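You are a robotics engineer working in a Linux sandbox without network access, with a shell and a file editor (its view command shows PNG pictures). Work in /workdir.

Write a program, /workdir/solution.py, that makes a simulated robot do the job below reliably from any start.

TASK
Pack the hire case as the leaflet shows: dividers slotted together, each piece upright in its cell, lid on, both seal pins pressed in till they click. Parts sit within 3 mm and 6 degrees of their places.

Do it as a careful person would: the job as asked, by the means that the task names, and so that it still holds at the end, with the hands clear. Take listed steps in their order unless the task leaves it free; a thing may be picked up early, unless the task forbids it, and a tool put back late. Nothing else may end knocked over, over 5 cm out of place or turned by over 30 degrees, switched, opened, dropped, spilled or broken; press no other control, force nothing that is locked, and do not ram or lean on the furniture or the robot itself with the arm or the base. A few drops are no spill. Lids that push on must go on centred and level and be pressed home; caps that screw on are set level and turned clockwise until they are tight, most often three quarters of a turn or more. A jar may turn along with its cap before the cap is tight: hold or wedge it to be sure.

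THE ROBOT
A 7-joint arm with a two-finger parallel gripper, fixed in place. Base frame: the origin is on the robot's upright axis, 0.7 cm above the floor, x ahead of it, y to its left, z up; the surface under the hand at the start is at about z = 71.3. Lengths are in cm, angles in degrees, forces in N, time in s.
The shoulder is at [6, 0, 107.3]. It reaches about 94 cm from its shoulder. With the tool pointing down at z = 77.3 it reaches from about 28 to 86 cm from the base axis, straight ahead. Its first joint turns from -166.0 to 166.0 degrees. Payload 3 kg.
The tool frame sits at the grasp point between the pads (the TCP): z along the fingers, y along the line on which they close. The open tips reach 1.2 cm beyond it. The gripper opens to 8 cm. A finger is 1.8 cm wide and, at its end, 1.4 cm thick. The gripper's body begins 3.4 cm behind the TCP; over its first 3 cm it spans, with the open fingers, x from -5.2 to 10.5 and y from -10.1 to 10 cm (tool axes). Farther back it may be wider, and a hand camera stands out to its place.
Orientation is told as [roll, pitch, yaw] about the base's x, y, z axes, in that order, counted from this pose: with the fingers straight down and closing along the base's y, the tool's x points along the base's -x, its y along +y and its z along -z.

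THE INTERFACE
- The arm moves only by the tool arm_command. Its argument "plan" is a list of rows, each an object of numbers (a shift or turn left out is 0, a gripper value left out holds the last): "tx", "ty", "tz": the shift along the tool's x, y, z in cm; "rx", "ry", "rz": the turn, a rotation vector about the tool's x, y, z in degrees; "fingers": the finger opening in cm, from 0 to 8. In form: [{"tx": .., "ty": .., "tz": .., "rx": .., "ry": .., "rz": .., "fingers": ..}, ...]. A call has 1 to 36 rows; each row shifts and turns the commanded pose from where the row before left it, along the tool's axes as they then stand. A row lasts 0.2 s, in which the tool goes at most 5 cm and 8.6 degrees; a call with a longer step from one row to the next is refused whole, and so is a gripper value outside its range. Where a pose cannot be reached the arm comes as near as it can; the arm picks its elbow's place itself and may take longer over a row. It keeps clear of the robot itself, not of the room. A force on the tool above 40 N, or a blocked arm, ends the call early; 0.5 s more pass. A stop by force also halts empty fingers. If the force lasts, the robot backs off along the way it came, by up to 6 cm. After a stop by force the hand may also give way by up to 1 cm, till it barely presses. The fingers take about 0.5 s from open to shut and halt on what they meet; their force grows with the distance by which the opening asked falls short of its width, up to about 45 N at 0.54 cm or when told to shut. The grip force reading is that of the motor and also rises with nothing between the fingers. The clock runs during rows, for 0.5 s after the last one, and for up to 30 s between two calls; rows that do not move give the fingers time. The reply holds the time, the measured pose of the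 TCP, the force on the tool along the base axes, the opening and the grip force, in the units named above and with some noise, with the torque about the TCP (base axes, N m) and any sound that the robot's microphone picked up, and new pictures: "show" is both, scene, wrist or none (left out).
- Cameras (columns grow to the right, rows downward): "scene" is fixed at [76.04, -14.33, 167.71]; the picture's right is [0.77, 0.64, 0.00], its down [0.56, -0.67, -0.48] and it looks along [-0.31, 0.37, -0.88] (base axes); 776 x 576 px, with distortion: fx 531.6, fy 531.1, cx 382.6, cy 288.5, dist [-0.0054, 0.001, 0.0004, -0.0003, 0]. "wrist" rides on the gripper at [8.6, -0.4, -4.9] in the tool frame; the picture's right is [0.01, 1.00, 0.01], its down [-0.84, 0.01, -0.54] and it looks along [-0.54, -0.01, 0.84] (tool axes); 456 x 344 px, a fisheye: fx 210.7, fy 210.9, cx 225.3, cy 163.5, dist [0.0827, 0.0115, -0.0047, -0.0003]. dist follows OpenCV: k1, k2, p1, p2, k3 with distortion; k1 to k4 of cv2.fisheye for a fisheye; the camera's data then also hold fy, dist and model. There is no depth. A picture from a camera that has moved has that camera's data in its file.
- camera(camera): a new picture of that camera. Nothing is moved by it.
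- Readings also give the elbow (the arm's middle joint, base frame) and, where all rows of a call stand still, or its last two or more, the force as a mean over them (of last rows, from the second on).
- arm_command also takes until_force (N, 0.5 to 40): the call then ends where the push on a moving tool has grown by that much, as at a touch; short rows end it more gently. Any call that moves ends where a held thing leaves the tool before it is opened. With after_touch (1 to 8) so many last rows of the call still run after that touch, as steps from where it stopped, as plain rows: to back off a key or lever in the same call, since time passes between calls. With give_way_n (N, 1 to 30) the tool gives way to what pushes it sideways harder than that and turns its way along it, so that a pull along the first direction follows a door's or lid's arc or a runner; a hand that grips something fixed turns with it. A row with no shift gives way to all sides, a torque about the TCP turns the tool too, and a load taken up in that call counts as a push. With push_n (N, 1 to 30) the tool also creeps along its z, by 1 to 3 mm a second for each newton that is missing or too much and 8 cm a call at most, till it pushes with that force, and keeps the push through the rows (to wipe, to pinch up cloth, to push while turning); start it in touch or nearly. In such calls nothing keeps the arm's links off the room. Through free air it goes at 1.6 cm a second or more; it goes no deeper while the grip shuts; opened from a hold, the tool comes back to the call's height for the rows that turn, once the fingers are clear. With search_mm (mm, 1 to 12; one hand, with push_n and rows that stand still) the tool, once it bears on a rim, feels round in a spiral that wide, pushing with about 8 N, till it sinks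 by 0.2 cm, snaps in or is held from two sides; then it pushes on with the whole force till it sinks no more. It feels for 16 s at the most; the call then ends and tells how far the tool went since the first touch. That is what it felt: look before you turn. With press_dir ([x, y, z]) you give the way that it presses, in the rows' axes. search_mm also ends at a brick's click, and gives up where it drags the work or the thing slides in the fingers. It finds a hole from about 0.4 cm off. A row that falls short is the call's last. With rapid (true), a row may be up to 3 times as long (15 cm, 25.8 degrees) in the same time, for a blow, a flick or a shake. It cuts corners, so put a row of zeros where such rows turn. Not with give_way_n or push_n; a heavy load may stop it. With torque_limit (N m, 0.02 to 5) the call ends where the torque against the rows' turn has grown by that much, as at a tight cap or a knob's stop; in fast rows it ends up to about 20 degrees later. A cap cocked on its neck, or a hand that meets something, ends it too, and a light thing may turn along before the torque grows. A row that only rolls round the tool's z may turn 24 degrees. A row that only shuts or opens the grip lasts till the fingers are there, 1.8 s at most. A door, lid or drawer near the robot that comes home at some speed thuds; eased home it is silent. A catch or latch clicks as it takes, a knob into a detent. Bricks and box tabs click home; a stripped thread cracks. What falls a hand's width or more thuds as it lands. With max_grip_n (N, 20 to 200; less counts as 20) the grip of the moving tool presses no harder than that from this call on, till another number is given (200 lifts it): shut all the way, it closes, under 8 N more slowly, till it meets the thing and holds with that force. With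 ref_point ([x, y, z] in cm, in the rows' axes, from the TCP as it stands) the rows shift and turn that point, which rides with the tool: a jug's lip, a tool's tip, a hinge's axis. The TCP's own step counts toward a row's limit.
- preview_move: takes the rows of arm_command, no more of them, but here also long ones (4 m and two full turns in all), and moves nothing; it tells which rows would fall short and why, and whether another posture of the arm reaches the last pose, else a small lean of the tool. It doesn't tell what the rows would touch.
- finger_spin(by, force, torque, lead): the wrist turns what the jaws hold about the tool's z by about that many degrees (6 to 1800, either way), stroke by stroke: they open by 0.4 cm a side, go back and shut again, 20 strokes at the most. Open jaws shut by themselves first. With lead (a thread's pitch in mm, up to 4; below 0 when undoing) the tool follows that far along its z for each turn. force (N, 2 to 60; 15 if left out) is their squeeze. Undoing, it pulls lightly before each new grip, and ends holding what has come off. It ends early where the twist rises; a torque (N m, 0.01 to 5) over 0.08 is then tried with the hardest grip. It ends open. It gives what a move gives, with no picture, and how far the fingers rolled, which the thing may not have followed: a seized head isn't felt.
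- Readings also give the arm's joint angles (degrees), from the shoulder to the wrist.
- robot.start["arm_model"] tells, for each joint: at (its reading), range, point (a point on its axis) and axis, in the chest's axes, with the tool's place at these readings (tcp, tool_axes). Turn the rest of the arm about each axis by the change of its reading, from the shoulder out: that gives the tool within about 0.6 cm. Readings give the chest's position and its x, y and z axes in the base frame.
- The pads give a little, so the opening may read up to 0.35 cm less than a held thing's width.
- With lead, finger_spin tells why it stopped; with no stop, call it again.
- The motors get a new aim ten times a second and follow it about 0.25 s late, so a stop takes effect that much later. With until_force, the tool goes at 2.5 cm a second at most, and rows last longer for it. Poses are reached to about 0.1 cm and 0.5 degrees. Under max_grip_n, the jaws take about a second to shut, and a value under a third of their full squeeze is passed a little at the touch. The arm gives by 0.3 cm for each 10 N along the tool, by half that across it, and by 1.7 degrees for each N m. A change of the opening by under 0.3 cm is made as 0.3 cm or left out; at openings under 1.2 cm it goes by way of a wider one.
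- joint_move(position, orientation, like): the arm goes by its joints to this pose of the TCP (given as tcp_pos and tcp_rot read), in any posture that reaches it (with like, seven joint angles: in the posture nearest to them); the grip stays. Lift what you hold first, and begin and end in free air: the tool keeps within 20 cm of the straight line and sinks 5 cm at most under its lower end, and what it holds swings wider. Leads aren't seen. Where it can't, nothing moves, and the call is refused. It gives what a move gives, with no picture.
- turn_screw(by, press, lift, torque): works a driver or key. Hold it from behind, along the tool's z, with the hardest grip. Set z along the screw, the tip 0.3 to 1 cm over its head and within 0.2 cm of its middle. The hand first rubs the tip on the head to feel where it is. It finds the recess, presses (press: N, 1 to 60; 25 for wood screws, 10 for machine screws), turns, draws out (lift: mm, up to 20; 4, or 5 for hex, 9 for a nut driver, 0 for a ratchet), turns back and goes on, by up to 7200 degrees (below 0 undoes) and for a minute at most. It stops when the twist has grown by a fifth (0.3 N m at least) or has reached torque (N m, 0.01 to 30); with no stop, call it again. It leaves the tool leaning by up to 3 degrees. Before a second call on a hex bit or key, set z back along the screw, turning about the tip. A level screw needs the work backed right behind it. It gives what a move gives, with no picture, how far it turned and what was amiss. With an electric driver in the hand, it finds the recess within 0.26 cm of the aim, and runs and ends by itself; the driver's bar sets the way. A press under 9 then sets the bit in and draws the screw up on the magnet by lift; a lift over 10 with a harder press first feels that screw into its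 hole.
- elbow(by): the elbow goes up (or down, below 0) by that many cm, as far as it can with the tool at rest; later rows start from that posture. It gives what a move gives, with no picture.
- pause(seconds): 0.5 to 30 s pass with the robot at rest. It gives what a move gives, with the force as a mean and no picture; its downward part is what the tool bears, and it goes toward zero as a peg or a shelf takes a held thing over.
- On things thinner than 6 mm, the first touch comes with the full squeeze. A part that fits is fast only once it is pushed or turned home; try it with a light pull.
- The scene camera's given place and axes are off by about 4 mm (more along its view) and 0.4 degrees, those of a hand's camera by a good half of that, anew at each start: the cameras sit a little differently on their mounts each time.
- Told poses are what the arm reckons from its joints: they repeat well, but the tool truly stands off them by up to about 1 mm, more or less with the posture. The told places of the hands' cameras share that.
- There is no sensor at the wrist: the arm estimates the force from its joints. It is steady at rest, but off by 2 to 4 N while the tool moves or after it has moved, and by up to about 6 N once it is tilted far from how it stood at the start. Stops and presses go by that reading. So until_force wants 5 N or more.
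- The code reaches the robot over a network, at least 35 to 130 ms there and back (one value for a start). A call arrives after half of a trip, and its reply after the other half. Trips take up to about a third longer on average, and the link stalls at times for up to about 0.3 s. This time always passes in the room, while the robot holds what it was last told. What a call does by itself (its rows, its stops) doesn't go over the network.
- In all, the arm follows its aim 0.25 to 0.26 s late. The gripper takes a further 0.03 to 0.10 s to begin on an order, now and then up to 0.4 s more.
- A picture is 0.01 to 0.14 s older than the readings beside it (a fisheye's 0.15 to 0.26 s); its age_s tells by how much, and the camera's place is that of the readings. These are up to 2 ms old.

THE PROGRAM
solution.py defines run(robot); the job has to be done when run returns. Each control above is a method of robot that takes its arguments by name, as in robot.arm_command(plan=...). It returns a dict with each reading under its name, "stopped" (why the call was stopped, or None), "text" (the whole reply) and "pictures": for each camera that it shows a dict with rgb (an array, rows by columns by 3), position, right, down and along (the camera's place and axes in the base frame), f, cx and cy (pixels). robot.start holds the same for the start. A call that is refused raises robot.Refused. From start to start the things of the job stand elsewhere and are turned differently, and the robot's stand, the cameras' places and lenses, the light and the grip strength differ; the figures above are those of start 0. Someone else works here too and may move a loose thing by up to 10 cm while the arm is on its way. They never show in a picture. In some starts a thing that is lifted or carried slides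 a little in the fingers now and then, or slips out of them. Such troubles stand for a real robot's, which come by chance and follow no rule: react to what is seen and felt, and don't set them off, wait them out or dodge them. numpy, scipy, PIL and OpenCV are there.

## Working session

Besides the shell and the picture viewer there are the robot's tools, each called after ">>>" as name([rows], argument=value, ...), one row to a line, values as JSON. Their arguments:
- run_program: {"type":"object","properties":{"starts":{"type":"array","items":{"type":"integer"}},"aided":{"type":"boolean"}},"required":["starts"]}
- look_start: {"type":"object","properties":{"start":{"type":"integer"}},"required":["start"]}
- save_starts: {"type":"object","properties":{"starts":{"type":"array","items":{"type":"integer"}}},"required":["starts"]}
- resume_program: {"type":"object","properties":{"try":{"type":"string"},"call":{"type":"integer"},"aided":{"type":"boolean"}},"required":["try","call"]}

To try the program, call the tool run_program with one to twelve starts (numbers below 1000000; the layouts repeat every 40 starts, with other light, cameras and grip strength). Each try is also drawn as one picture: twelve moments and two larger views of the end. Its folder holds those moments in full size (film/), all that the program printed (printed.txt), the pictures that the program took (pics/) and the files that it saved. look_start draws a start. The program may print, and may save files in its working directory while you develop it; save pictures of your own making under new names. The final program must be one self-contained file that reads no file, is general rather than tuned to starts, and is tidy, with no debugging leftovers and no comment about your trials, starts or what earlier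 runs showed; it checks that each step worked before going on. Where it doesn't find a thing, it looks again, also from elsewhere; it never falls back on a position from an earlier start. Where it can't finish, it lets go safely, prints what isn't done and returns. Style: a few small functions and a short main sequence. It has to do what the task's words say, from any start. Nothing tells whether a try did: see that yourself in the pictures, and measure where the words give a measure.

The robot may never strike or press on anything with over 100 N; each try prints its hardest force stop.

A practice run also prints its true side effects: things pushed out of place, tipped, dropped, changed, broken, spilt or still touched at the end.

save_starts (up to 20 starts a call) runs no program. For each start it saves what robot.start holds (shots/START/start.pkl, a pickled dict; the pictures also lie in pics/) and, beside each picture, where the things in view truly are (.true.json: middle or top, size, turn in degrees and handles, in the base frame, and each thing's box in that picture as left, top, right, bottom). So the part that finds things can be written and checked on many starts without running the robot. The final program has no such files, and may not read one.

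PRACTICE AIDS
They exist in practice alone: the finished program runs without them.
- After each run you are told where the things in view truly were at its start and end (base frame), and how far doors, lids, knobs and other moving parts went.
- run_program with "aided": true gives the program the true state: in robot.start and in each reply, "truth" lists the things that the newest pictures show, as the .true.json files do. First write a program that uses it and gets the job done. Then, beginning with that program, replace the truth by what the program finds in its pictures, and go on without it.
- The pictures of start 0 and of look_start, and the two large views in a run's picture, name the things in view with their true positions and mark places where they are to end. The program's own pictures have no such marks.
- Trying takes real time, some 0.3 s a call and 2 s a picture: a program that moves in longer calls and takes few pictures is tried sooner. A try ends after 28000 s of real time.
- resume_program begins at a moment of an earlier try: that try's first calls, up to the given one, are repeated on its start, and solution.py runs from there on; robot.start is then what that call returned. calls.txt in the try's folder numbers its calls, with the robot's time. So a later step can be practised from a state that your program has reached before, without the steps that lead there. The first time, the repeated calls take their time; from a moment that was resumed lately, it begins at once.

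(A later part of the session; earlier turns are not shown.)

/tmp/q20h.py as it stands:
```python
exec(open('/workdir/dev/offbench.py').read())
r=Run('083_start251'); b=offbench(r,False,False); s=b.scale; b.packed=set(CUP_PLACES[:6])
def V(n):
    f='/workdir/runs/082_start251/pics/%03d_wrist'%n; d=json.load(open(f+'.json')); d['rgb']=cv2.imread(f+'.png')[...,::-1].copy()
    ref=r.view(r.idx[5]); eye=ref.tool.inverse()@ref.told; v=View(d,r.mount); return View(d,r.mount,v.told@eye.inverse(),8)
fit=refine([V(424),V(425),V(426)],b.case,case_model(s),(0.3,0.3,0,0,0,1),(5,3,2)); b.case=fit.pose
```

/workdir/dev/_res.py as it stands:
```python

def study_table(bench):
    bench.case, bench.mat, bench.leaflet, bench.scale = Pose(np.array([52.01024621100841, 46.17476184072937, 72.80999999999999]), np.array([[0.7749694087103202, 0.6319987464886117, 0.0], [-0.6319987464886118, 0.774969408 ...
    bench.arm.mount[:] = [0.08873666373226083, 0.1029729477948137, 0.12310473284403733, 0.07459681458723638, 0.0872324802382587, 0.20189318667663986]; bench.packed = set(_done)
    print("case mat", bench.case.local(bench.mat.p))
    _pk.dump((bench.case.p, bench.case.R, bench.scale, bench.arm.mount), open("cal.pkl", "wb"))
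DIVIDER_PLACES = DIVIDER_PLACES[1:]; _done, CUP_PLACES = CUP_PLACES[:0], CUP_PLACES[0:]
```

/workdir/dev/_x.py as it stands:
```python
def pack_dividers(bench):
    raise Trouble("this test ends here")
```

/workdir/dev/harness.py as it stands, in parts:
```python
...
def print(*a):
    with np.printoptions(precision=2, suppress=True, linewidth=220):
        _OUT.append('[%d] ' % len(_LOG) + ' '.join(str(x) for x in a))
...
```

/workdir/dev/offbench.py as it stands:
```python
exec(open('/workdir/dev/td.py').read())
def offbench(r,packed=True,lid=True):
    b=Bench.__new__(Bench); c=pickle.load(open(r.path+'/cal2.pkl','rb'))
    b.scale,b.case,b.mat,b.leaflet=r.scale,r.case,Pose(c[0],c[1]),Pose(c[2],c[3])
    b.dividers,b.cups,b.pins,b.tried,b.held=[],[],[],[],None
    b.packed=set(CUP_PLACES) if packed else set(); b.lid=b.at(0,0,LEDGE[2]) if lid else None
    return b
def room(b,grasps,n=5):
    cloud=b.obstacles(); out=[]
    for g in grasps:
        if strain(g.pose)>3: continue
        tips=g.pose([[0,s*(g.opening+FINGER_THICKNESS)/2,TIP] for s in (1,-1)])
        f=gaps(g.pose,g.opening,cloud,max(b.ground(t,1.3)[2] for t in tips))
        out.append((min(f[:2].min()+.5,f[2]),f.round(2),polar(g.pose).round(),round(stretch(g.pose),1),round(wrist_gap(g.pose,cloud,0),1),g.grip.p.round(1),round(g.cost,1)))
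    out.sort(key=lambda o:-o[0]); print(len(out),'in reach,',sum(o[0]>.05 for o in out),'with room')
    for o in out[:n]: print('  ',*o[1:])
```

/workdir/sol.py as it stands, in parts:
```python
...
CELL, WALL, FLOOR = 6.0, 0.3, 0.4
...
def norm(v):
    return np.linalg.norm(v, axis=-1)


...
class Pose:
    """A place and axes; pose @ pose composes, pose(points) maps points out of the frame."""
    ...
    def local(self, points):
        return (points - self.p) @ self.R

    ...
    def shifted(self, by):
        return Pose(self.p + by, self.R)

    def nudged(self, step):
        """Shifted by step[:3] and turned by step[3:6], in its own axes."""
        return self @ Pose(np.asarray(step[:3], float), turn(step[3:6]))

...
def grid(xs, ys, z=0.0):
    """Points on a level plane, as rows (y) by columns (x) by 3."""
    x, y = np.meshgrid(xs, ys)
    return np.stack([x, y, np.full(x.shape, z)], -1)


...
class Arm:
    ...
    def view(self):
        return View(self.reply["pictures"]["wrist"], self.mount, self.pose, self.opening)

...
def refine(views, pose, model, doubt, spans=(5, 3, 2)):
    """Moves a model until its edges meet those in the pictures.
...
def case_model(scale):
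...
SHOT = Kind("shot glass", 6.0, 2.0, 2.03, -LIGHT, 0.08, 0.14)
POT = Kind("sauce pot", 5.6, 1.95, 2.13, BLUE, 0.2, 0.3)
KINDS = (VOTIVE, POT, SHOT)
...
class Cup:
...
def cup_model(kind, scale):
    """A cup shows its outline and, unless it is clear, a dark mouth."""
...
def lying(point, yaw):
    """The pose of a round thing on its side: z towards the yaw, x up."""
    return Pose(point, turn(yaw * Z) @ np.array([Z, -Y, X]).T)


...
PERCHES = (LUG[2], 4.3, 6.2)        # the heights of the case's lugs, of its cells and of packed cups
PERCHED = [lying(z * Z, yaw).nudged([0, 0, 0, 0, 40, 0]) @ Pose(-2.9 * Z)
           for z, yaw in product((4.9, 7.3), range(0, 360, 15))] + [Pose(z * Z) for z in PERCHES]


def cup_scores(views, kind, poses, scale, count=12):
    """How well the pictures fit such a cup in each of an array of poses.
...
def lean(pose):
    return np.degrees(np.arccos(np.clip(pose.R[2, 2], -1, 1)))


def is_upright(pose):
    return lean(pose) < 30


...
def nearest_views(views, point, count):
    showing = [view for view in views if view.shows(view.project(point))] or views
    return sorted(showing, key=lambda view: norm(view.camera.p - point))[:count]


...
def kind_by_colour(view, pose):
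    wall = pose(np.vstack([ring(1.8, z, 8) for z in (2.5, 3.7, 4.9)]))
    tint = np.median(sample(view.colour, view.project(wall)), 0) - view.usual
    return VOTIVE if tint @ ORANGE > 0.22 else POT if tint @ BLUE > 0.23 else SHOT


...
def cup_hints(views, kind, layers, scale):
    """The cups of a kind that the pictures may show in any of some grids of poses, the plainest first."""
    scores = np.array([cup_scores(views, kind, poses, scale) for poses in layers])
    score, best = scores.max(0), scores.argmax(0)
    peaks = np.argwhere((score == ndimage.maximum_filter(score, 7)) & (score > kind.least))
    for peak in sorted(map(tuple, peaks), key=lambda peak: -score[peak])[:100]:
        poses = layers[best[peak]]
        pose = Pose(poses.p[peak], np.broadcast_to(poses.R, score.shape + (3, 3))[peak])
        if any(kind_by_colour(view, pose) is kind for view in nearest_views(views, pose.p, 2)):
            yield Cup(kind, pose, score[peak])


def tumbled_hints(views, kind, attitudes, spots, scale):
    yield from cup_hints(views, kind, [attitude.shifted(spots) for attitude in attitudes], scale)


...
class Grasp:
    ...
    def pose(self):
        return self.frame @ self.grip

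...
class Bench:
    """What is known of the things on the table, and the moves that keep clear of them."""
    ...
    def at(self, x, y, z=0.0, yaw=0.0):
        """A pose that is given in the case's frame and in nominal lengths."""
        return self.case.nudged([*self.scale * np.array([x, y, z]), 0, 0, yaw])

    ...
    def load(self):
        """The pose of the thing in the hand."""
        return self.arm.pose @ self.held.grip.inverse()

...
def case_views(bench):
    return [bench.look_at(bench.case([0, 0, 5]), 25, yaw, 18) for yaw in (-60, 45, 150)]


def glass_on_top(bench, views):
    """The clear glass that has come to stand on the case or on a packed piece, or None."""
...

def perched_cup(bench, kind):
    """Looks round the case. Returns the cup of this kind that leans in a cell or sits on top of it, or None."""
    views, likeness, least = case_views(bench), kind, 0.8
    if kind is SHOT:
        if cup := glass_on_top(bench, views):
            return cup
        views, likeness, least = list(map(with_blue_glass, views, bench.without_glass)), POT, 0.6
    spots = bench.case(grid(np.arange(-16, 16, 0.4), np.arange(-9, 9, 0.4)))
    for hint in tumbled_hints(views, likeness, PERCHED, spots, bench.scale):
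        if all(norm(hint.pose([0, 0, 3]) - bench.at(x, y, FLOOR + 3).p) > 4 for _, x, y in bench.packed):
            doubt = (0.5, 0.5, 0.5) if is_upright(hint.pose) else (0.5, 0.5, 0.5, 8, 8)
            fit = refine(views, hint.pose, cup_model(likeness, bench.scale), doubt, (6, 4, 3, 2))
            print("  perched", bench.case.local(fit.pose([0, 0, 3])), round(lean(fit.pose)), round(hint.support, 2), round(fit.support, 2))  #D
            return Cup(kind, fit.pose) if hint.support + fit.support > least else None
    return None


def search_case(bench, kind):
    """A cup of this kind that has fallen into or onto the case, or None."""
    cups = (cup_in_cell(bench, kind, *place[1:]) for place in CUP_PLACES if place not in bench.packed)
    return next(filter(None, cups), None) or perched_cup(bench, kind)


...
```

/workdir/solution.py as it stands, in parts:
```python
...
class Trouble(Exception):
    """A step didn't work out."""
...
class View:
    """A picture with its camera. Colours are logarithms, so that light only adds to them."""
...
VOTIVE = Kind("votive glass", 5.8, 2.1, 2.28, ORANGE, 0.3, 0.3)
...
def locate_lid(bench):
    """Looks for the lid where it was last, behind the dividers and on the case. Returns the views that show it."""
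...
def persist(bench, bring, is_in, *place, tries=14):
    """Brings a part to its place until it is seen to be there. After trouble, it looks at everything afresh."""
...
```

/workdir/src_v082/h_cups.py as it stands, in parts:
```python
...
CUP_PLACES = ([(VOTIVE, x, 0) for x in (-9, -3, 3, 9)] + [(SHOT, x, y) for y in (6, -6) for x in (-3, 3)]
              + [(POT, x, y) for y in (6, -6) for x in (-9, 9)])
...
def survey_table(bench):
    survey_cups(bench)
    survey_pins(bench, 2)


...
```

View /tmp/a.png

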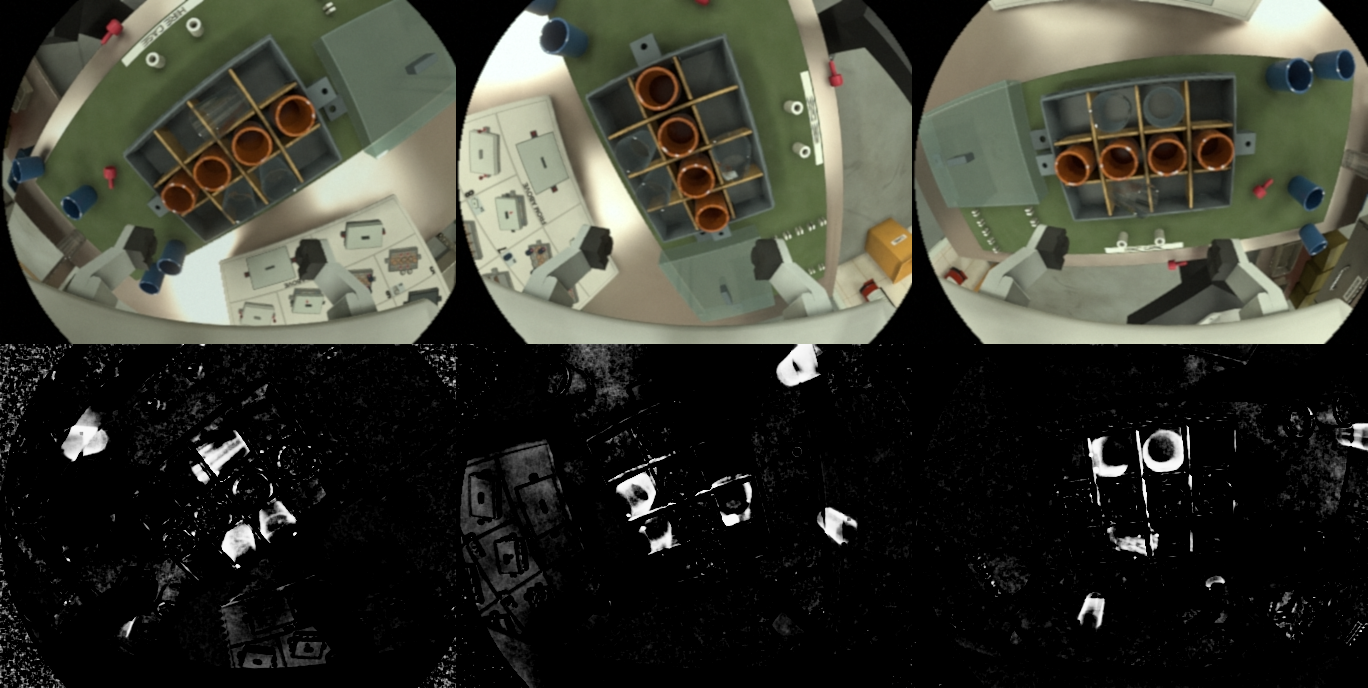

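```bash
cd /workdir && cat > /tmp/q21.py <<'E'
exec(open('/workdir/dev/offbench.py').read())
from multiprocessing import Pool
def job(p):
    out=[]
    try:
        L=pickle.load(open(p,'rb'))
    except Exception as e: return out
    ref=[i for i,l in enumerate(L) if 'case_views' in l[3] and 'perched' not in l[3] and l[2]['pictures']]
    se=[i for i,l in enumerate(L) if 'case_views' in l[3] and 'perched' in l[3] and l[2]['pictures']]
    se=[i for i in se if ref and i>ref[2]]
    if len(ref)<3 or not se: return out
    r=Run(p.split('/')[-2])
    if not hasattr(r,'case'): return out
    s=r.scale
    for k in range(0,min(len(se),9)-2,3):
        r.cache={}
        vs=[r.view(i) for i in se[k:k+3]]; ws=[r.view(i) for i in ref[:3]]
        case=refine(vs,r.case,case_model(s),(0.3,0.3,0,0,0,1),(5,3,2)).pose
        T={tuple(np.round(case.local(np.array(t['centre'])),1)):(t['name'],t.get('tilt')) for i in se[k:k+3] for t in r.L[i][2].get('truth') or [] if 'divider' not in t['name']}
        T={c:v for c,v in T.items() if abs(c[0])<16 and abs(c[1])<10}
        packed=[np.array(c) for c,v in T.items() if c[2]<3.9]
        per=[(tuple(map(float,c)),v) for c,v in T.items() if c[2]>=3.9]
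        vs=list(map(with_blue_glass,vs,ws))
        spots=case(grid(np.arange(-16,16,.4),np.arange(-9,9,.4)))
        layers=[a.shifted(spots) for a in PERCHED]
        scores=np.array([cup_scores(vs,POT,q,s) for q in layers]); score,best=scores.max(0),scores.argmax(0)
        peaks=np.argwhere((score==ndimage.maximum_filter(score,7))&(score>0.05)); res=[]
        for pk in sorted(map(tuple,peaks),key=lambda q:-score[q]):
            q=layers[best[pk]]; pose=Pose(q.p[pk],q.R)
            if all(norm(case.local(pose([0,0,3]))-c)>4 for c in packed):
                fit=refine(vs,pose,cup_model(POT,s),(.5,.5,.5) if is_upright(pose) else (.5,.5,.5,8,8),(6,4,3,2))
                col=any(kind_by_colour(v,pose) is POT for v in nearest_views(vs,pose.p,2))
                res.append('%s l%d h%.2f f%.2f %s'%(case.local(fit.pose([0,0,3])).round(1),lean(fit.pose),score[pk],fit.support,'col' if col else '-'))
                if len(res)==2: break
        out.append('%s@%d true %s\n      %s'%(p.split('/')[-2],se[k],per,' | '.join(res)))
    return out
if __name__=='__main__':
    with Pool(6) as P:
        for o in P.imap(job,sorted(glob.glob('/workdir/runs/0[3-8]*/log.pkl'))):
            for l in o: print(l,flush=True)
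E
nproc; OMP_NUM_THREADS=1 timeout 500 python3 /tmp/q21.py
```

```text
2
064_start158@435 true [((2.4, -6.4, 4.8), ('shot glass', 49))]
      [ 2.1 -6.3  4.5] l58 h0.36 f0.27 col | [ 3.5 -6.4  3.8] l45 h0.33 f0.26 col
064_start158@485 true [((2.4, -6.4, 4.8), ('shot glass', 49))]
      [ 2.1 -6.3  4.4] l58 h0.34 f0.30 col | [ 5.5 -6.1  4.8] l47 h0.24 f0.17 -
064_start159@426 true [((2.7, -6.3, 5.0), ('shot glass', 47))]
      [ 2.8 -6.8  5.6] l46 h0.33 f0.24 col | [ 2.8 -5.2  3.9] l46 h0.32 f0.28 col
064_start159@583 true [((8.1, -5.8, 4.9), ('shot glass', 52)), ((2.3, -6.3, 5.0), ('shot glass', 46))]
      [ 8.6 -5.8  4.3] l52 h0.41 f0.36 col | [ 4.1 -5.7  6.8] l52 h0.37 f0.27 col
064_start159@816 true [((8.2, -6.5, 5.0), ('shot glass', 53))]
      [ 7.9 -6.4  5.1] l53 h0.44 f0.34 col | [1.6 3.1 7.1] l53 h0.24 f0.23 col
064_start162@341 true [((10.0, 0.9, 8.3), ('shot glass', 50))]
      [9.1 0.2 9.2] l0 h0.37 f0.15 col | [-3.6 -4.4  8.8] l0 h0.18 f0.10 -
064_start162@568 true [((10.6, -7.6, 7.4), ('shot glass', 0))]
      [-2.5 -2.7  6.4] l52 h0.24 f0.16 - | [ 8.2 -6.7  6.5] l0 h0.21 f0.10 -
064_start162@651 true [((10.7, -7.6, 7.4), ('shot glass', 0))]
      [ 8.  -4.5  6.5] l0 h0.23 f0.14 - | [10.8 -7.6  7.3] l0 h0.22 f0.17 -
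064_start163@487 true [((15.3, -0.5, 6.5), ('shot glass', 0))]
      [ 7.8 -7.3  4.5] l51 h0.21 f0.21 - | [15.1 -2.1  6.6] l51 h0.19 f0.14 -
064_start163@561 true [((15.3, -0.5, 6.5), ('shot glass', 0))]
      [-4.4  2.4  7.3] l43 h0.21 f0.14 - | [15.3 -2.1  6.4] l48 h0.20 f0.16 -
064_start163@636 true [((15.3, -0.5, 6.5), ('shot glass', 0))]
      [-1.3  4.8  7.1] l50 h0.28 f0.19 col | [15.2 -2.1  6.4] l48 h0.21 f0.15 -
065_start162@335 true [((-3.8, -6.4, 5.0), ('shot glass', 46))]
      [-3.6 -6.6  5.3] l44 h0.40 f0.35 col | [-3.7 -5.2  5.4] l0 h0.37 f0.20 col
065_start162@500 true [((-9.3, -5.2, 4.9), ('shot glass', 46))]
      [-8.8 -4.4  5.6] l0 h0.42 f0.20 col | [0.1 3.9 7.4] l49 h0.23 f0.17 col
065_start162@861 true [((2.6, -6.5, 4.8), ('shot glass', 47))]
      [ 2.3 -6.4  4.7] l56 h0.39 f0.25 col | [ 8.1 -4.7  6.4] l0 h0.21 f0.14 -
065_start163@342 true [((-6.2, -3.6, 7.5), ('shot glass', 0))]
      [-6.2 -3.6  7.8] l0 h0.47 f0.31 col | [-7.8 -0.8  8.4] l0 h0.27 f0.11 -
065_start163@567 true [((15.2, -0.3, 6.5), ('shot glass', 0))]
      [15.6 -1.3  9.9] l0 h0.18 f0.12 - | [15.5 -3.3  5.2] l52 h0.18 f0.18 -
```

```bash
cd /workdir && python3 - <<'E'
s=open('/tmp/q21.py').read()
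s=s.replace("        vs=list(map(with_blue_glass,vs,ws))\n","""        b=Bench.__new__(Bench); b.case,b.scale,b.without_glass=case,s,ws
        top=glass_on_top(b,vs); per.append('TOP %s'%(case.local(top.pose([0,0,3])).round(1) if top else None))
        vs=list(map(with_blue_glass,vs,ws))
""").replace("for a in PERCHED]","for a in PERCHED[:-3]]").replace("0[3-8]*","06[45]*").replace("Pool(6)","Pool(2)")
open('/tmp/q22.py','w').write(s)
E
OMP_NUM_THREADS=1 timeout 500 python3 /tmp/q22.py | grep -v "on top"; grep -n "perched\|TROUBLE\|Stopped\|sealed\|missed" runs/065_start162/out.txt runs/064_start158/out.txt runs/064_start159/out.txt | cut -c1-170
```

```text
064_start158@435 true [((2.4, -6.4, 4.8), ('shot glass', 49)), 'TOP None']
      [ 2.1 -6.3  4.5] l58 h0.36 f0.27 col | [ 3.5 -6.4  3.8] l45 h0.33 f0.26 col
064_start158@485 true [((2.4, -6.4, 4.8), ('shot glass', 49)), 'TOP None']
      [ 2.1 -6.3  4.4] l58 h0.34 f0.30 col | [ 5.5 -6.1  4.8] l47 h0.24 f0.17 -
064_start159@426 true [((2.7, -6.3, 5.0), ('shot glass', 47)), 'TOP None']
      [ 2.8 -6.8  5.6] l46 h0.33 f0.24 col | [ 2.8 -5.2  3.9] l46 h0.32 f0.28 col
064_start159@583 true [((8.1, -5.8, 4.9), ('shot glass', 52)), ((2.3, -6.3, 5.0), ('shot glass', 46)), 'TOP None']
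      [ 8.6 -5.8  4.3] l52 h0.41 f0.36 col | [ 4.1 -5.7  6.8] l52 h0.37 f0.27 col
064_start159@816 true [((8.2, -6.5, 5.0), ('shot glass', 53)), 'TOP None']
      [ 7.9 -6.4  5.1] l53 h0.44 f0.34 col | [1.6 3.1 7.1] l53 h0.24 f0.23 col
064_start162@341 true [((10.0, 0.9, 8.3), ('shot glass', 50)), 'TOP None']
      [10.1  1.4  7.1] l55 h0.35 f0.23 col | [-7.6 -5.1  4.2] l55 h0.17 f0.19 -
064_start162@568 true [((10.6, -7.6, 7.4), ('shot glass', 0)), 'TOP [10.7 -7.7  7.3]']
      [-2.5 -2.7  6.4] l52 h0.24 f0.16 - | [-7.  -5.2  3.9] l48 h0.20 f0.24 -
064_start162@651 true [((10.7, -7.6, 7.4), ('shot glass', 0)), 'TOP [10.7 -7.6  7.3]']
      [-7.3 -5.2  4.8] l52 h0.20 f0.19 - | [ 8.2 -5.5  4.8] l44 h0.20 f0.18 -
064_start163@487 true [((15.3, -0.5, 6.5), ('shot glass', 0)), 'TOP [15.2 -0.6  6.3]']
      [ 7.8 -7.3  4.5] l51 h0.21 f0.21 - | [15.1 -2.1  6.6] l51 h0.19 f0.14 -
064_start163@561 true [((15.3, -0.5, 6.5), ('shot glass', 0)), 'TOP [15.3 -0.6  6.3]']
      [-4.4  2.4  7.3] l43 h0.21 f0.14 - | [15.3 -2.1  6.4] l48 h0.20 f0.16 -
064_start163@636 true [((15.3, -0.5, 6.5), ('shot glass', 0)), 'TOP [15.3 -0.6  6.3]']
      [-1.3  4.8  7.1] l50 h0.28 f0.19 col | [15.2 -2.1  6.4] l48 h0.21 f0.15 -
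065_start162@335 true [((-3.8, -6.4, 5.0), ('shot glass', 46)), 'TOP None']
      [-3.6 -6.6  5.3] l44 h0.40 f0.35 col | [-3.6 -5.   4.4] l60 h0.33 f0.21 col
065_start162@500 true [((-9.3, -5.2, 4.9), ('shot glass', 46)), 'TOP None']
      [-9.8 -5.   4.5] l49 h0.38 f0.27 col | [-8.3 -6.3  4.7] l52 h0.28 f0.20 -
065_start162@861 true [((2.6, -6.5, 4.8), ('shot glass', 47)), 'TOP None']
      [ 2.3 -6.4  4.7] l56 h0.39 f0.25 col | [-3.9 -2.3  7.4] l51 h0.19 f0.22 -
065_start163@342 true [((-6.2, -3.6, 7.5), ('shot glass', 0)), 'TOP None']
      [-7.5 -3.9  5. ] l46 h0.33 f0.22 col | [-5.3 -3.5  7.7] l48 h0.32 f0.27 col
065_start163@567 true [((15.2, -0.3, 6.5), ('shot glass', 0)), 'TOP [15.2 -0.3  6.3]']
      [15.5 -3.3  5.2] l52 h0.18 f0.18 - | [15.  -1.6  7.1] l47 h0.17 f0.15 -
runs/065_start162/out.txt:56:[268] TROUBLE let go for practice
runs/065_start162/out.txt:86:[338]   perched [-3.6  -6.55  5.36] 46 0.4 0.32
runs/065_start162/out.txt:105:[414] TROUBLE let go for practice
runs/065_start162/out.txt:139:[503]   perched [-8.8  -4.37  5.62] 0 0.43 0.2
runs/065_start162/out.txt:143:[513]   missed 1.75 None [-0.8  2.   0. ]
runs/065_start162/out.txt:144:[516] TROUBLE the fingers missed
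runs/065_start162/out.txt:160:[561] TROUBLE something is in the hand's way
runs/065_start162/out.txt:185:[629] TROUBLE stopped in row 7: the held thing left the tool; the commanded pose is now the measured one
runs/065_start162/out.txt:216:[722] TROUBLE let go for practice
runs/065_start162/out.txt:239:[794]   missed 1.7 None [-0.6  0.5  0. ]
runs/065_start162/out.txt:240:[797] TROUBLE the fingers missed
runs/065_start162/out.txt:265:[864]   perched [ 2.35 -6.34  4.7 ] 56 0.39 0.25
runs/065_start162/out.txt:269:[873] TROUBLE something is in the hand's way
runs/065_start162/out.txt:291:[929]   perched [ 2.3  -6.38  5.23] 49 0.4 0.23
runs/065_start162/out.txt:354:[1134] TROUBLE stopped in row 9: the held thing left the tool; the commanded pose is now the measured one
runs/065_start162/out.txt:376:[1225] TROUBLE stopped in row 7: the held thing left the tool; the commanded pose is now the measured one
runs/065_start162/out.txt:388:[1276] The case is packed and sealed.
runs/064_start158/out.txt:50:[250]   missed 1.7 None [ 1.8 -1.1  3.5]
runs/064_start158/out.txt:51:[253] TROUBLE the fingers missed
runs/064_start158/out.txt:70:[319] TROUBLE let go for practice
runs/064_start158/out.txt:96:[393] TROUBLE let go for practice
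runs/064_start158/out.txt:113:[438]   perched [ 2.17 -6.29  4.51] 58 0.35 0.25
runs/064_start158/out.txt:118:[448] TROUBLE no shot glass is to be seen
runs/064_start158/out.txt:133:[488]   perched [ 2.2  -6.24  4.47] 59 0.33 0.3
runs/064_start158/out.txt:159:[528] Stopped because the test ends here. Not done: pieces, lid, seal pins.
runs/064_start159/out.txt:61:[285] TROUBLE let go for practice
runs/064_start159/out.txt:87:[365]   missed 1.77 None [-1.  -0.4  1.4]
runs/064_start159/out.txt:88:[368] TROUBLE the fingers missed
runs/064_start159/out.txt:115:[429]   perched [ 2.81 -6.73  5.57] 47 0.34 0.24
runs/064_start159/out.txt:135:[501] TROUBLE let go for practice
runs/064_start159/out.txt:167:[586]   perched [ 2.79 -5.92  4.66] 59 0.38 0.28
runs/064_start159/out.txt:171:[596]   missed 1.71 stopped in row 11: the held thing left the tool; the commanded pose is now the measured one [-1.7  1.4  1.1]
runs/064_start159/out.txt:172:[599] TROUBLE the fingers missed
runs/064_start159/out.txt:196:[665] TROUBLE something is in the hand's way
runs/064_start159/out.txt:247:[819]   perched [ 7.9  -6.35  5.08] 53 0.43 0.34
runs/064_start159/out.txt:255:[850] TROUBLE stopped in row 8: the held thing left the tool; the commanded pose is now the measured one
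runs/064_start159/out.txt:293:[935] Stopped because the test ends here. Not done: pieces, lid, seal pins.
```

```bash
cd /workdir && cp sol.py /tmp/sol_old.py && python3 - <<'E'
p='src/h_cups.py'; s=open(p).read()
a=s.index("def perched_cup"); b=s.index("def search_case")
s=s[:a]+'''def perched_fits(bench, views, kind):
    """The plainest leaning cup and the plainest upright one over the case, other than the packed ones."""
    def is_loose(hint):
        return all(norm(hint.pose([0, 0, 3]) - bench.at(x, y, FLOOR + 3).p) > 4 for _, x, y in bench.packed)

    spots = bench.case(grid(np.arange(-16, 16, 0.4), np.arange(-9, 9, 0.4)))
    for attitudes, tilt in ((PROPPED, 8), ([Pose(z * Z) for z in PERCHES], 0)):
        if hint := next(filter(is_loose, tumbled_hints(views, kind, attitudes, spots, bench.scale)), None):
            fit = refine(views, hint.pose, cup_model(kind, bench.scale), (0.5, 0.5, 0.5, tilt, tilt), (6, 4, 3, 2))
            print("  perched", bench.case.local(fit.pose([0, 0, 3])), round(lean(fit.pose)), round(hint.support, 2), round(fit.support, 2))  #D
            yield Cup(kind, fit.pose, hint.support + fit.support)


def perched_cup(bench, kind):
    """Looks round the case. Returns the cup of this kind that leans in a cell or sits on top of it, or None."""
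    views, likeness, least = case_views(bench), kind, 0.8
    if kind is SHOT:
        if cup := glass_on_top(bench, views):
            return cup
        views, likeness, least = list(map(with_blue_glass, views, bench.without_glass)), replace(POT, least=0.25), 0.52
    cups = [replace(cup, kind=kind) for cup in perched_fits(bench, views, likeness) if cup.support > least]
    return max(cups, key=lambda cup: cup.support, default=None)


'''+s[b:]
open(p,'w').write(s)
p='src/c_cups.py'; s=open(p).read()
old='''PERCHED = [lying(z * Z, yaw).nudged([0, 0, 0, 0, 40, 0]) @ Pose(-2.9 * Z)
           for z, yaw in product((4.9, 7.3), range(0, 360, 15))] + [Pose(z * Z) for z in PERCHES]
'''
new='''PROPPED = [lying(z * Z, yaw).nudged([0, 0, 0, 0, 40, 0]) @ Pose(-2.9 * Z)
           for z, yaw in product((4.9, 7.3), range(0, 360, 15))]
'''
assert old in s; s=s.replace(old,new)
old="kind_by_colour(view, pose) is kind for"; assert s.count(old)==1
s=s.replace(old,"kind_by_colour(view, pose).name == kind.name for")
open(p,'w').write(s)
E
grep -n "PERCHED\|PROPPED" src/*.py; sed -n '/^def refine/,/^def best_fit/p' src/a_fit.py; dev/mk.sh; cp dev/final_082.py solution.py
cat > /tmp/q23.py <<'E'
exec(open('/workdir/dev/offbench.py').read())
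from multiprocessing import Pool
sol.print=lambda *a:None
def job(p):
    out=[]
    try: L=pickle.load(open(p,'rb'))
    except Exception as e: return out
    ref=[i for i,l in enumerate(L) if 'case_views' in l[3] and 'perched' not in l[3] and l[2]['pictures']]
    se=[i for i,l in enumerate(L) if 'perched' in l[3] and l[2]['pictures']]
    if not se or len(se)%3: return out
    r=Run(p.split('/')[-2])
    if not hasattr(r,'case'): return out
    s=r.scale
    for k in range(0,min(len(se),9)-2,3):
        r.cache={}
        vs=[r.view(i) for i in se[k:k+3]]
        case=refine(vs,r.case,case_model(s),(0.3,0.3,0,0,0,1),(5,3,2)).pose
        T={tuple(np.round(case.local(np.array(t['centre'])),1)):(t['name'],t.get('tilt')) for i in se[k:k+3] for t in r.L[i][2].get('truth') or [] if 'divider' not in t['name']}
        T={c:v for c,v in T.items() if abs(c[0])<16 and abs(c[1])<10}
        per=[(tuple(map(float,c)),v) for c,v in T.items() if c[2]>=3.9]
        b=Bench.__new__(Bench); b.case,b.scale=case,s; b.packed={(None,c[0]/s,c[1]/s) for c in T if c[2]<3.9}
        sol.case_views=lambda b:vs; res=[]
        for kind in KINDS:
            if kind is SHOT:
                if len(ref)<3 or ref[2]>se[k]: continue
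                b.without_glass=[r.view(i) for i in ref[:3]]
            c=perched_cup(b,kind)
            if c: res.append('%s %s l%d %.2f'%(kind.name[:4],case.local(c.pose([0,0,3])).round(1),lean(c.pose),c.support))
        out.append('%s@%d true %s  ->  %s'%(p.split('/')[-2],se[k],[(c,v[0][:4],v[1]) for c,v in per],' | '.join(res)))
    return out
if __name__=='__main__':
    with Pool(2) as P:
        for o in P.imap(job,sorted(glob.glob('/workdir/runs/0[3-8]*/log.pkl'))):
            for l in o: print(l,flush=True)
E
OMP_NUM_THREADS=1 timeout 500 python3 /tmp/q23.py
```

```text
src/c_cups.py:81:PROPPED = [lying(z * Z, yaw).nudged([0, 0, 0, 0, 40, 0]) @ Pose(-2.9 * Z)
src/h_cups.py:104:    for attitudes, tilt in ((PROPPED, 8), ([Pose(z * Z) for z in PERCHES], 0)):
def refine(views, pose, model, doubt, spans=(5, 3, 2)):
    """Moves a model until its edges meet those in the pictures.

    model(view, pose) lists (edges, contrast). doubt tells how unsure the start is: three shifts
    and three turns in the thing's axes, then, if wanted, its growth and the hand camera's mount.
    """
    doubt = np.pad(np.array(doubt, float), (0, 13 - len(doubt)))
    spread = np.diag(doubt)[:, doubt > 0]
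    mount, first_mount = views[0].mount, views[0].mount.copy()

    def apply(free):
        values = spread @ free
        mount[:] = first_mount + values[7:]
        return pose.nudged(values), 1 + values[6]

    def misses(free):
        placed, growth = apply(free)
        return np.concatenate([np.sum((view.project(placed(points * growth)) - pixels) * normals, 1)
                               for view, points, pixels, normals in matches])

    def cost(free):
        miss = misses(free) / (0.25 * span)
        return np.r_[np.sign(miss) * np.sqrt(np.log1p(miss ** 2)), free]

    free = np.zeros(spread.shape[1])
    for span in spans:
        (placed, growth), matches, in_view = apply(free), [], 0
        for view in views:
            parts, slack = [], np.clip(20 / norm(view.camera.p - placed.p), 1, 2)
            for edges, contrast in model(view, placed):
                edges = edges[view.shows(view.project(placed(edges[:, 0] * growth)))]
                pixels, normals, strength = find_edges(view, placed(edges * growth), contrast, slack * span)
                parts.append([values[strength > 0.03] for values in (edges[:, 0], pixels, normals / slack)])
                in_view += len(edges)
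            matches.append((view, *map(np.vstack, zip(*parts))))
        free = least_squares(cost, free, method="lm", ftol=1e-3).x
    return Fit(*apply(free), np.sum(np.abs(misses(free)) < 0.9) / max(in_view, 12))


def best_fit(views, guesses, model, doubt, spans):
046_start114@233 true [((-2.5, -6.2, 5.2), 'voti', 47)]  ->  voti [-2.5 -6.2  5.2] l48 1.53
046_start114@344 true [((3.6, -6.5, 5.1), 'voti', 43)]  ->  voti [ 3.6 -6.4  5.3] l45 1.48
046_start114@605 true [((-0.5, 2.6, 7.4), 'sauc', 56)]  ->  sauc [-0.4  2.4  7.5] l56 1.53
046_start119@233 true [((-2.4, -0.5, 4.7), 'voti', 44)]  ->  voti [-2.4 -0.5  5.1] l49 1.30
046_start119@344 true [((-3.1, 1.8, 8.9), 'voti', 0)]  ->  
046_start119@376 true [((-3.1, 1.9, 8.9), 'voti', 0)]  ->  voti [-3.   1.8  9.1] l0 0.80
046_start80@263 true [((-3.2, -0.1, 4.7), 'voti', 49)]  ->  voti [-3.2  0.3  4.8] l52 1.18 | sauc [-8.4  6.1  4.3] l59 0.81
046_start80@304 true [((-3.2, -0.1, 4.6), 'voti', 48)]  ->  voti [-3.2  0.2  4.7] l51 1.20
046_start80@433 true [((2.2, -6.0, 4.6), 'voti', 45)]  ->  voti [ 2.2 -5.9  4.9] l49 1.34 | sauc [ 8.8 -5.5  4.1] l52 0.80
046_start82@247 true [((2.3, 0.3, 4.9), 'voti', 48)]  ->  voti [2.4 0.2 5.1] l51 1.51
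046_start82@284 true [((2.3, 0.3, 4.9), 'voti', 48)]  ->  voti [2.4 0.2 5.1] l51 1.54 | sauc [-3.2 -0.5  4.7] l64 0.90
046_start82@325 true [((2.3, 0.3, 4.9), 'voti', 48)]  ->  voti [2.3 0.2 5.1] l51 1.53
046_start84@337 true [((1.8, 0.3, 8.9), 'voti', 0)]  ->  voti [1.9 0.3 9. ] l0 0.90 | sauc [-8.3 -5.9  4.3] l49 0.81
046_start84@385 true [((1.9, 0.4, 8.9), 'voti', 0)]  ->  voti [2.  0.4 9. ] l0 0.96 | sauc [-8.2 -5.9  4.4] l49 0.83
046_start84@626 true []  ->  sauc [-8.2 -1.3  9. ] l0 1.66
046_start87@230 true [((-7.2, 0.6, 9.2), 'voti', 0)]  ->  voti [-7.2  0.5  9.2] l0 1.17
046_start87@554 true [((4.2, 1.1, 9.1), 'sauc', 0)]  ->  sauc [4.1 1.1 9.1] l0 1.38
046_start87@634 true [((2.8, -0.7, 9.1), 'sauc', 0)]  ->  sauc [ 2.8 -0.7  9.1] l0 1.47
047_start118@300 true [((3.3, 6.4, 4.8), 'voti', 46)]  ->  voti [3.4 6.2 4.9] l47 1.51
047_start118@375 true [((-8.8, -6.4, 4.9), 'voti', 48)]  ->  voti [-8.7 -6.3  5.3] l50 1.53
047_start119@452 true []  ->  sauc [-9.  -5.2  5.4] l48 1.42
047_start119@487 true []  ->  sauc [-9.  -5.2  5.3] l48 1.37
047_start121@361 true [((-2.4, -5.1, 4.7), 'voti', 47)]  ->  voti [-2.3 -5.2  4.9] l51 1.40
047_start81@502 true [((-3.3, 5.5, 4.7), 'voti', 47)]  ->  voti [-3.5  5.6  4.8] l50 1.46
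047_start81@581 true [((-8.6, 5.7, 4.9), 'voti', 44)]  ->  voti [-8.7  5.4  5.3] l48 1.46
047_start81@624 true [((-8.7, 5.4, 4.9), 'voti', 45)]  ->  voti [-8.8  5.4  5. ] l47 1.43
064_start158@435 true [((2.4, -6.4, 4.8), 'shot', 49)]  ->  sauc [ 8.5 -5.8  4.7] l54 0.80 | shot [ 2.1 -6.3  4.5] l58 0.63
064_start158@485 true [((2.4, -6.4, 4.8), 'shot', 49)]  ->  shot [ 2.1 -6.3  4.4] l58 0.64
064_start159@426 true [((2.7, -6.3, 5.0), 'shot', 47)]  ->  shot [ 2.8 -6.8  5.6] l46 0.57
064_start159@583 true [((8.1, -5.8, 4.9), 'shot', 52), ((2.3, -6.3, 5.0), 'shot', 46)]  ->  shot [ 8.6 -5.8  4.3] l52 0.77
064_start159@816 true [((8.2, -6.5, 5.0), 'shot', 53)]  ->  shot [ 7.9 -6.4  5.1] l53 0.78
064_start162@341 true [((10.0, 0.9, 8.3), 'shot', 50)]  ->  sauc [-8.6 -6.1  4.3] l54 0.83 | shot [10.1  1.4  7.1] l55 0.58
064_start162@568 true [((10.6, -7.6, 7.4), 'shot', 0)]  ->  shot [10.7 -7.7  7.3] l0 0.42
064_start162@651 true [((10.7, -7.6, 7.4), 'shot', 0)]  ->  shot [10.7 -7.6  7.3] l0 0.44
064_start163@487 true [((15.3, -0.5, 6.5), 'shot', 0)]  ->  sauc [ 8.5 -6.2  4.6] l53 0.86 | shot [15.2 -0.6  6.3] l0 0.55
064_start163@561 true [((15.3, -0.5, 6.5), 'shot', 0)]  ->  sauc [ 9.2 -5.8  4.3] l54 0.90 | shot [15.3 -0.6  6.3] l0 0.56
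064_start163@636 true [((15.3, -0.5, 6.5), 'shot', 0)]  ->  sauc [ 8.5 -6.2  4.5] l53 0.85 | shot [15.3 -0.6  6.3] l0 0.55
065_start162@335 true [((-3.8, -6.4, 5.0), 'shot', 46)]  ->  sauc [ 2.9 -6.2  4.5] l59 0.81 | shot [-3.6 -6.6  5.3] l44 0.74
065_start162@500 true [((-9.3, -5.2, 4.9), 'shot', 46)]  ->  shot [-9.8 -5.   4.5] l49 0.65
065_start162@861 true [((2.6, -6.5, 4.8), 'shot', 47)]  ->  shot [ 2.3 -6.4  4.7] l56 0.64
065_start163@342 true [((-6.2, -3.6, 7.5), 'shot', 0)]  ->  sauc [-9.   6.3  4.4] l57 0.95 | shot [-6.2 -3.6  7.8] l0 0.77
065_start163@567 true [((15.2, -0.3, 6.5), 'shot', 0)]  ->  sauc [-9.   6.4  4.4] l59 0.94 | shot [15.2 -0.3  6.3] l0 0.54
```

```bash
cd /workdir && python3 - <<'E'
p='src/h_cups.py'; s=open(p).read()
old=s[s.index("    views, likeness, least = case_views(bench), kind, 0.8"):s.index("    cups = [replace(cup, kind=kind)")]
new='''    views, likeness, least = case_views(bench), kind, {VOTIVE: 0.65, POT: 1.15, SHOT: 0.52}[kind]
    if kind is SHOT:
        if cup := glass_on_top(bench, views):
            return cup
        views, likeness = list(map(with_blue_glass, views, bench.without_glass)), replace(POT, least=0.25)
'''
open(p,'w').write(s.replace(old,new))
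E
dev/mk.sh; cp dev/final_082.py solution.py; OMP_NUM_THREADS=1 timeout 500 python3 /tmp/q23.py | cut -c1-170
```

```text
046_start114@233 true [((-2.5, -6.2, 5.2), 'voti', 47)]  ->  voti [-2.5 -6.2  5.2] l48 1.53
046_start114@344 true [((3.6, -6.5, 5.1), 'voti', 43)]  ->  voti [ 3.6 -6.4  5.3] l45 1.48
046_start114@605 true [((-0.5, 2.6, 7.4), 'sauc', 56)]  ->  sauc [-0.4  2.4  7.5] l56 1.53
046_start119@233 true [((-2.4, -0.5, 4.7), 'voti', 44)]  ->  voti [-2.4 -0.5  5.1] l49 1.30
046_start119@344 true [((-3.1, 1.8, 8.9), 'voti', 0)]  ->  voti [-3.   1.8  9.1] l0 0.77
046_start119@376 true [((-3.1, 1.9, 8.9), 'voti', 0)]  ->  voti [-3.   1.8  9.1] l0 0.80
046_start80@263 true [((-3.2, -0.1, 4.7), 'voti', 49)]  ->  voti [-3.2  0.3  4.8] l52 1.18
046_start80@304 true [((-3.2, -0.1, 4.6), 'voti', 48)]  ->  voti [-3.2  0.2  4.7] l51 1.20
046_start80@433 true [((2.2, -6.0, 4.6), 'voti', 45)]  ->  voti [ 2.2 -5.9  4.9] l49 1.34
046_start82@247 true [((2.3, 0.3, 4.9), 'voti', 48)]  ->  voti [2.4 0.2 5.1] l51 1.51
046_start82@284 true [((2.3, 0.3, 4.9), 'voti', 48)]  ->  voti [2.4 0.2 5.1] l51 1.54
046_start82@325 true [((2.3, 0.3, 4.9), 'voti', 48)]  ->  voti [2.3 0.2 5.1] l51 1.53
046_start84@337 true [((1.8, 0.3, 8.9), 'voti', 0)]  ->  voti [1.9 0.3 9. ] l0 0.90
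046_start84@385 true [((1.9, 0.4, 8.9), 'voti', 0)]  ->  voti [2.  0.4 9. ] l0 0.96
046_start84@626 true []  ->  sauc [-8.2 -1.3  9. ] l0 1.66
046_start87@230 true [((-7.2, 0.6, 9.2), 'voti', 0)]  ->  voti [-7.2  0.5  9.2] l0 1.17
046_start87@554 true [((4.2, 1.1, 9.1), 'sauc', 0)]  ->  sauc [4.1 1.1 9.1] l0 1.38
046_start87@634 true [((2.8, -0.7, 9.1), 'sauc', 0)]  ->  sauc [ 2.8 -0.7  9.1] l0 1.47
047_start118@300 true [((3.3, 6.4, 4.8), 'voti', 46)]  ->  voti [3.4 6.2 4.9] l47 1.51
047_start118@375 true [((-8.8, -6.4, 4.9), 'voti', 48)]  ->  voti [-8.7 -6.3  5.3] l50 1.53
047_start119@452 true []  ->  voti [-4.5 -0.3  7.5] l51 0.68 | sauc [-9.  -5.2  5.4] l48 1.42
047_start119@487 true []  ->  voti [-4.5 -0.3  7.5] l52 0.69 | sauc [-9.  -5.2  5.3] l48 1.37
047_start121@361 true [((-2.4, -5.1, 4.7), 'voti', 47)]  ->  voti [-2.3 -5.2  4.9] l51 1.40
047_start81@502 true [((-3.3, 5.5, 4.7), 'voti', 47)]  ->  voti [-3.5  5.6  4.8] l50 1.46
047_start81@581 true [((-8.6, 5.7, 4.9), 'voti', 44)]  ->  voti [-8.7  5.4  5.3] l48 1.46
047_start81@624 true [((-8.7, 5.4, 4.9), 'voti', 45)]  ->  voti [-8.8  5.4  5. ] l47 1.43
064_start158@435 true [((2.4, -6.4, 4.8), 'shot', 49)]  ->  shot [ 2.1 -6.3  4.5] l58 0.63
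064_start158@485 true [((2.4, -6.4, 4.8), 'shot', 49)]  ->  shot [ 2.1 -6.3  4.4] l58 0.64
064_start159@426 true [((2.7, -6.3, 5.0), 'shot', 47)]  ->  shot [ 2.8 -6.8  5.6] l46 0.57
064_start159@583 true [((8.1, -5.8, 4.9), 'shot', 52), ((2.3, -6.3, 5.0), 'shot', 46)]  ->  voti [-4.6 -0.3  7.1] l53 0.76 | shot [ 8.6 -5.8  4.3] l52 0.77
064_start159@816 true [((8.2, -6.5, 5.0), 'shot', 53)]  ->  shot [ 7.9 -6.4  5.1] l53 0.78
064_start162@341 true [((10.0, 0.9, 8.3), 'shot', 50)]  ->  shot [10.1  1.4  7.1] l55 0.58
064_start162@568 true [((10.6, -7.6, 7.4), 'shot', 0)]  ->  shot [10.7 -7.7  7.3] l0 0.42
064_start162@651 true [((10.7, -7.6, 7.4), 'shot', 0)]  ->  shot [10.7 -7.6  7.3] l0 0.44
064_start163@487 true [((15.3, -0.5, 6.5), 'shot', 0)]  ->  shot [15.2 -0.6  6.3] l0 0.55
064_start163@561 true [((15.3, -0.5, 6.5), 'shot', 0)]  ->  shot [15.3 -0.6  6.3] l0 0.56
064_start163@636 true [((15.3, -0.5, 6.5), 'shot', 0)]  ->  shot [15.3 -0.6  6.3] l0 0.55
065_start162@335 true [((-3.8, -6.4, 5.0), 'shot', 46)]  ->  shot [-3.6 -6.6  5.3] l44 0.74
065_start162@500 true [((-9.3, -5.2, 4.9), 'shot', 46)]  ->  shot [-9.8 -5.   4.5] l49 0.65
065_start162@861 true [((2.6, -6.5, 4.8), 'shot', 47)]  ->  shot [ 2.3 -6.4  4.7] l56 0.64
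065_start163@342 true [((-6.2, -3.6, 7.5), 'shot', 0)]  ->  shot [-6.2 -3.6  7.8] l0 0.77
065_start163@567 true [((15.2, -0.3, 6.5), 'shot', 0)]  ->  shot [15.2 -0.3  6.3] l0 0.54
```

```bash
cd /workdir && sed -i 's/{VOTIVE: 0.65, POT/{VOTIVE: 0.76, POT/' src/h_cups.py && dev/mk.sh && python3 dev/res.py 083_start251 5 6 && cat > /tmp/mkx.py <<'E'
exec(open('/tmp/q20h.py').read())
import base64
items=[]
for n in (300,301,302):
    v=V(n); d={k:x for k,x in v.data.items() if k!='rgb'}
    items.append((d,base64.b64encode(open('/workdir/runs/082_start251/pics/%03d_wrist.png'%n,'rb').read()).decode(),v.tool.p.tolist(),v.tool.R.tolist()))
open('/workdir/dev/_x.py','w').write('''
import base64
_REF = %r
_pack = pack_cups
def pack_cups(bench):
    bench.without_glass = [View(dict(d, rgb=cv2.imdecode(np.frombuffer(base64.b64decode(s), np.uint8), 1)[..., ::-1].copy()), bench.arm.mount, Pose(np.array(p), np.array(R)), 8) for d, s, p, R in _REF]
    survey_table(bench)
    for place in CUP_PLACES[:2]:
        persist(bench, bring_cup, cup_is_in, *place)
    raise Trouble("this test ends here")
_study = study_table
def study_table(bench):
    _study(bench); locate_lid(bench)
def pack_dividers(bench): pass
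LIMIT = 400
'''%items)
E
python3 /tmp/mkx.py && dev/mk.sh dev/_res.py dev/_pic.py dev/_x.py dev/harness.py; ls -la solution.py
```

```text
-rw-r--r-- 1 agent agent 961636 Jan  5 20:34 solution.py
```

>>> resume_program(try="082_start251", call=302, aided=true)

```text
start 251: the program ran to its end; ended at 1230 s after 132 calls; force stops 0; side effects: none; picture: runs/084_start251/film.png
truly, at the start (base frame, cm): long divider middle [0.0, 69.1, 75.4], turned 130.0 degrees; long divider middle [2.4, 70.2, 75.4], turned 136.0 degrees; short divider middle [-6.9, 62.9, 75.4], turned 135.0 degrees; short divider middle [-3.1, 64.4, 75.4], turned -38.0 degrees; short divider middle [-1.3, 66.3, 75.4], turned 136.0 degrees; shot glass middle [7.3, 48.5, 76.5], turned -28.0 degrees; shot glass middle [26.4, 32.4, 76.5], turned -114.0 degrees; shot glass middle [58.6, 21.9, 76.2], turned 69.0 degrees; shot glass middle [64.7, 35.5, 76.5], turned -144.0 degrees; votive glass middle [33.8, 28.2, 76.4], turned -80.0 degrees; votive glass middle [48.2, 44.1, 76.4], turned -127.0 degrees; votive glass middle [50.2, 19.9, 76.4], turned -112.0 degrees; votive glass middle [59.7, 31.8, 76.4], turned 85.0 degrees; sauce pot middle [53.7, 47.4, 76.3], turned 31.0 degrees; sauce pot middle [41.1, 14.2, 76.1], turned 24.0 degrees; sauce pot middle [62.3, 42.6, 76.3], turned 14.0 degrees
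truly, at the end (base frame, cm): long divider middle [33.7, 57.4, 75.8], turned 136.0 degrees; long divider middle [29.4, 53.0, 75.8], turned 136.0 degrees; short divider middle [31.5, 55.2, 75.8], turned 47.0 degrees; short divider middle [27.2, 59.5, 75.8], turned -134.0 degrees; short divider middle [36.0, 51.0, 75.8], turned 46.0 degrees; shot glass middle [37.9, 57.4, 76.9], turned -71.0 degrees; shot glass middle [29.4, 48.7, 76.9], turned -168.0 degrees; shot glass middle [25.1, 52.9, 76.9], turned -169.0 degrees; shot glass middle [33.6, 61.9, 76.9], turned -128.0 degrees; votive glass middle [24.7, 61.6, 76.8], turned -68.0 degrees; votive glass middle [38.2, 49.0, 76.8], turned -112.0 degrees; votive glass middle [33.7, 53.1, 76.8], turned -95.0 degrees; votive glass middle [29.3, 57.4, 76.8], turned 101.0 degrees; sauce pot middle [53.7, 47.4, 76.3], turned 31.0 degrees; sauce pot middle [41.0, 14.2, 76.0], turned 24.0 degrees; sauce pot middle [62.3, 42.6, 76.3], turned 14.0 degrees
cpu 56 calls 133 pics 70
```

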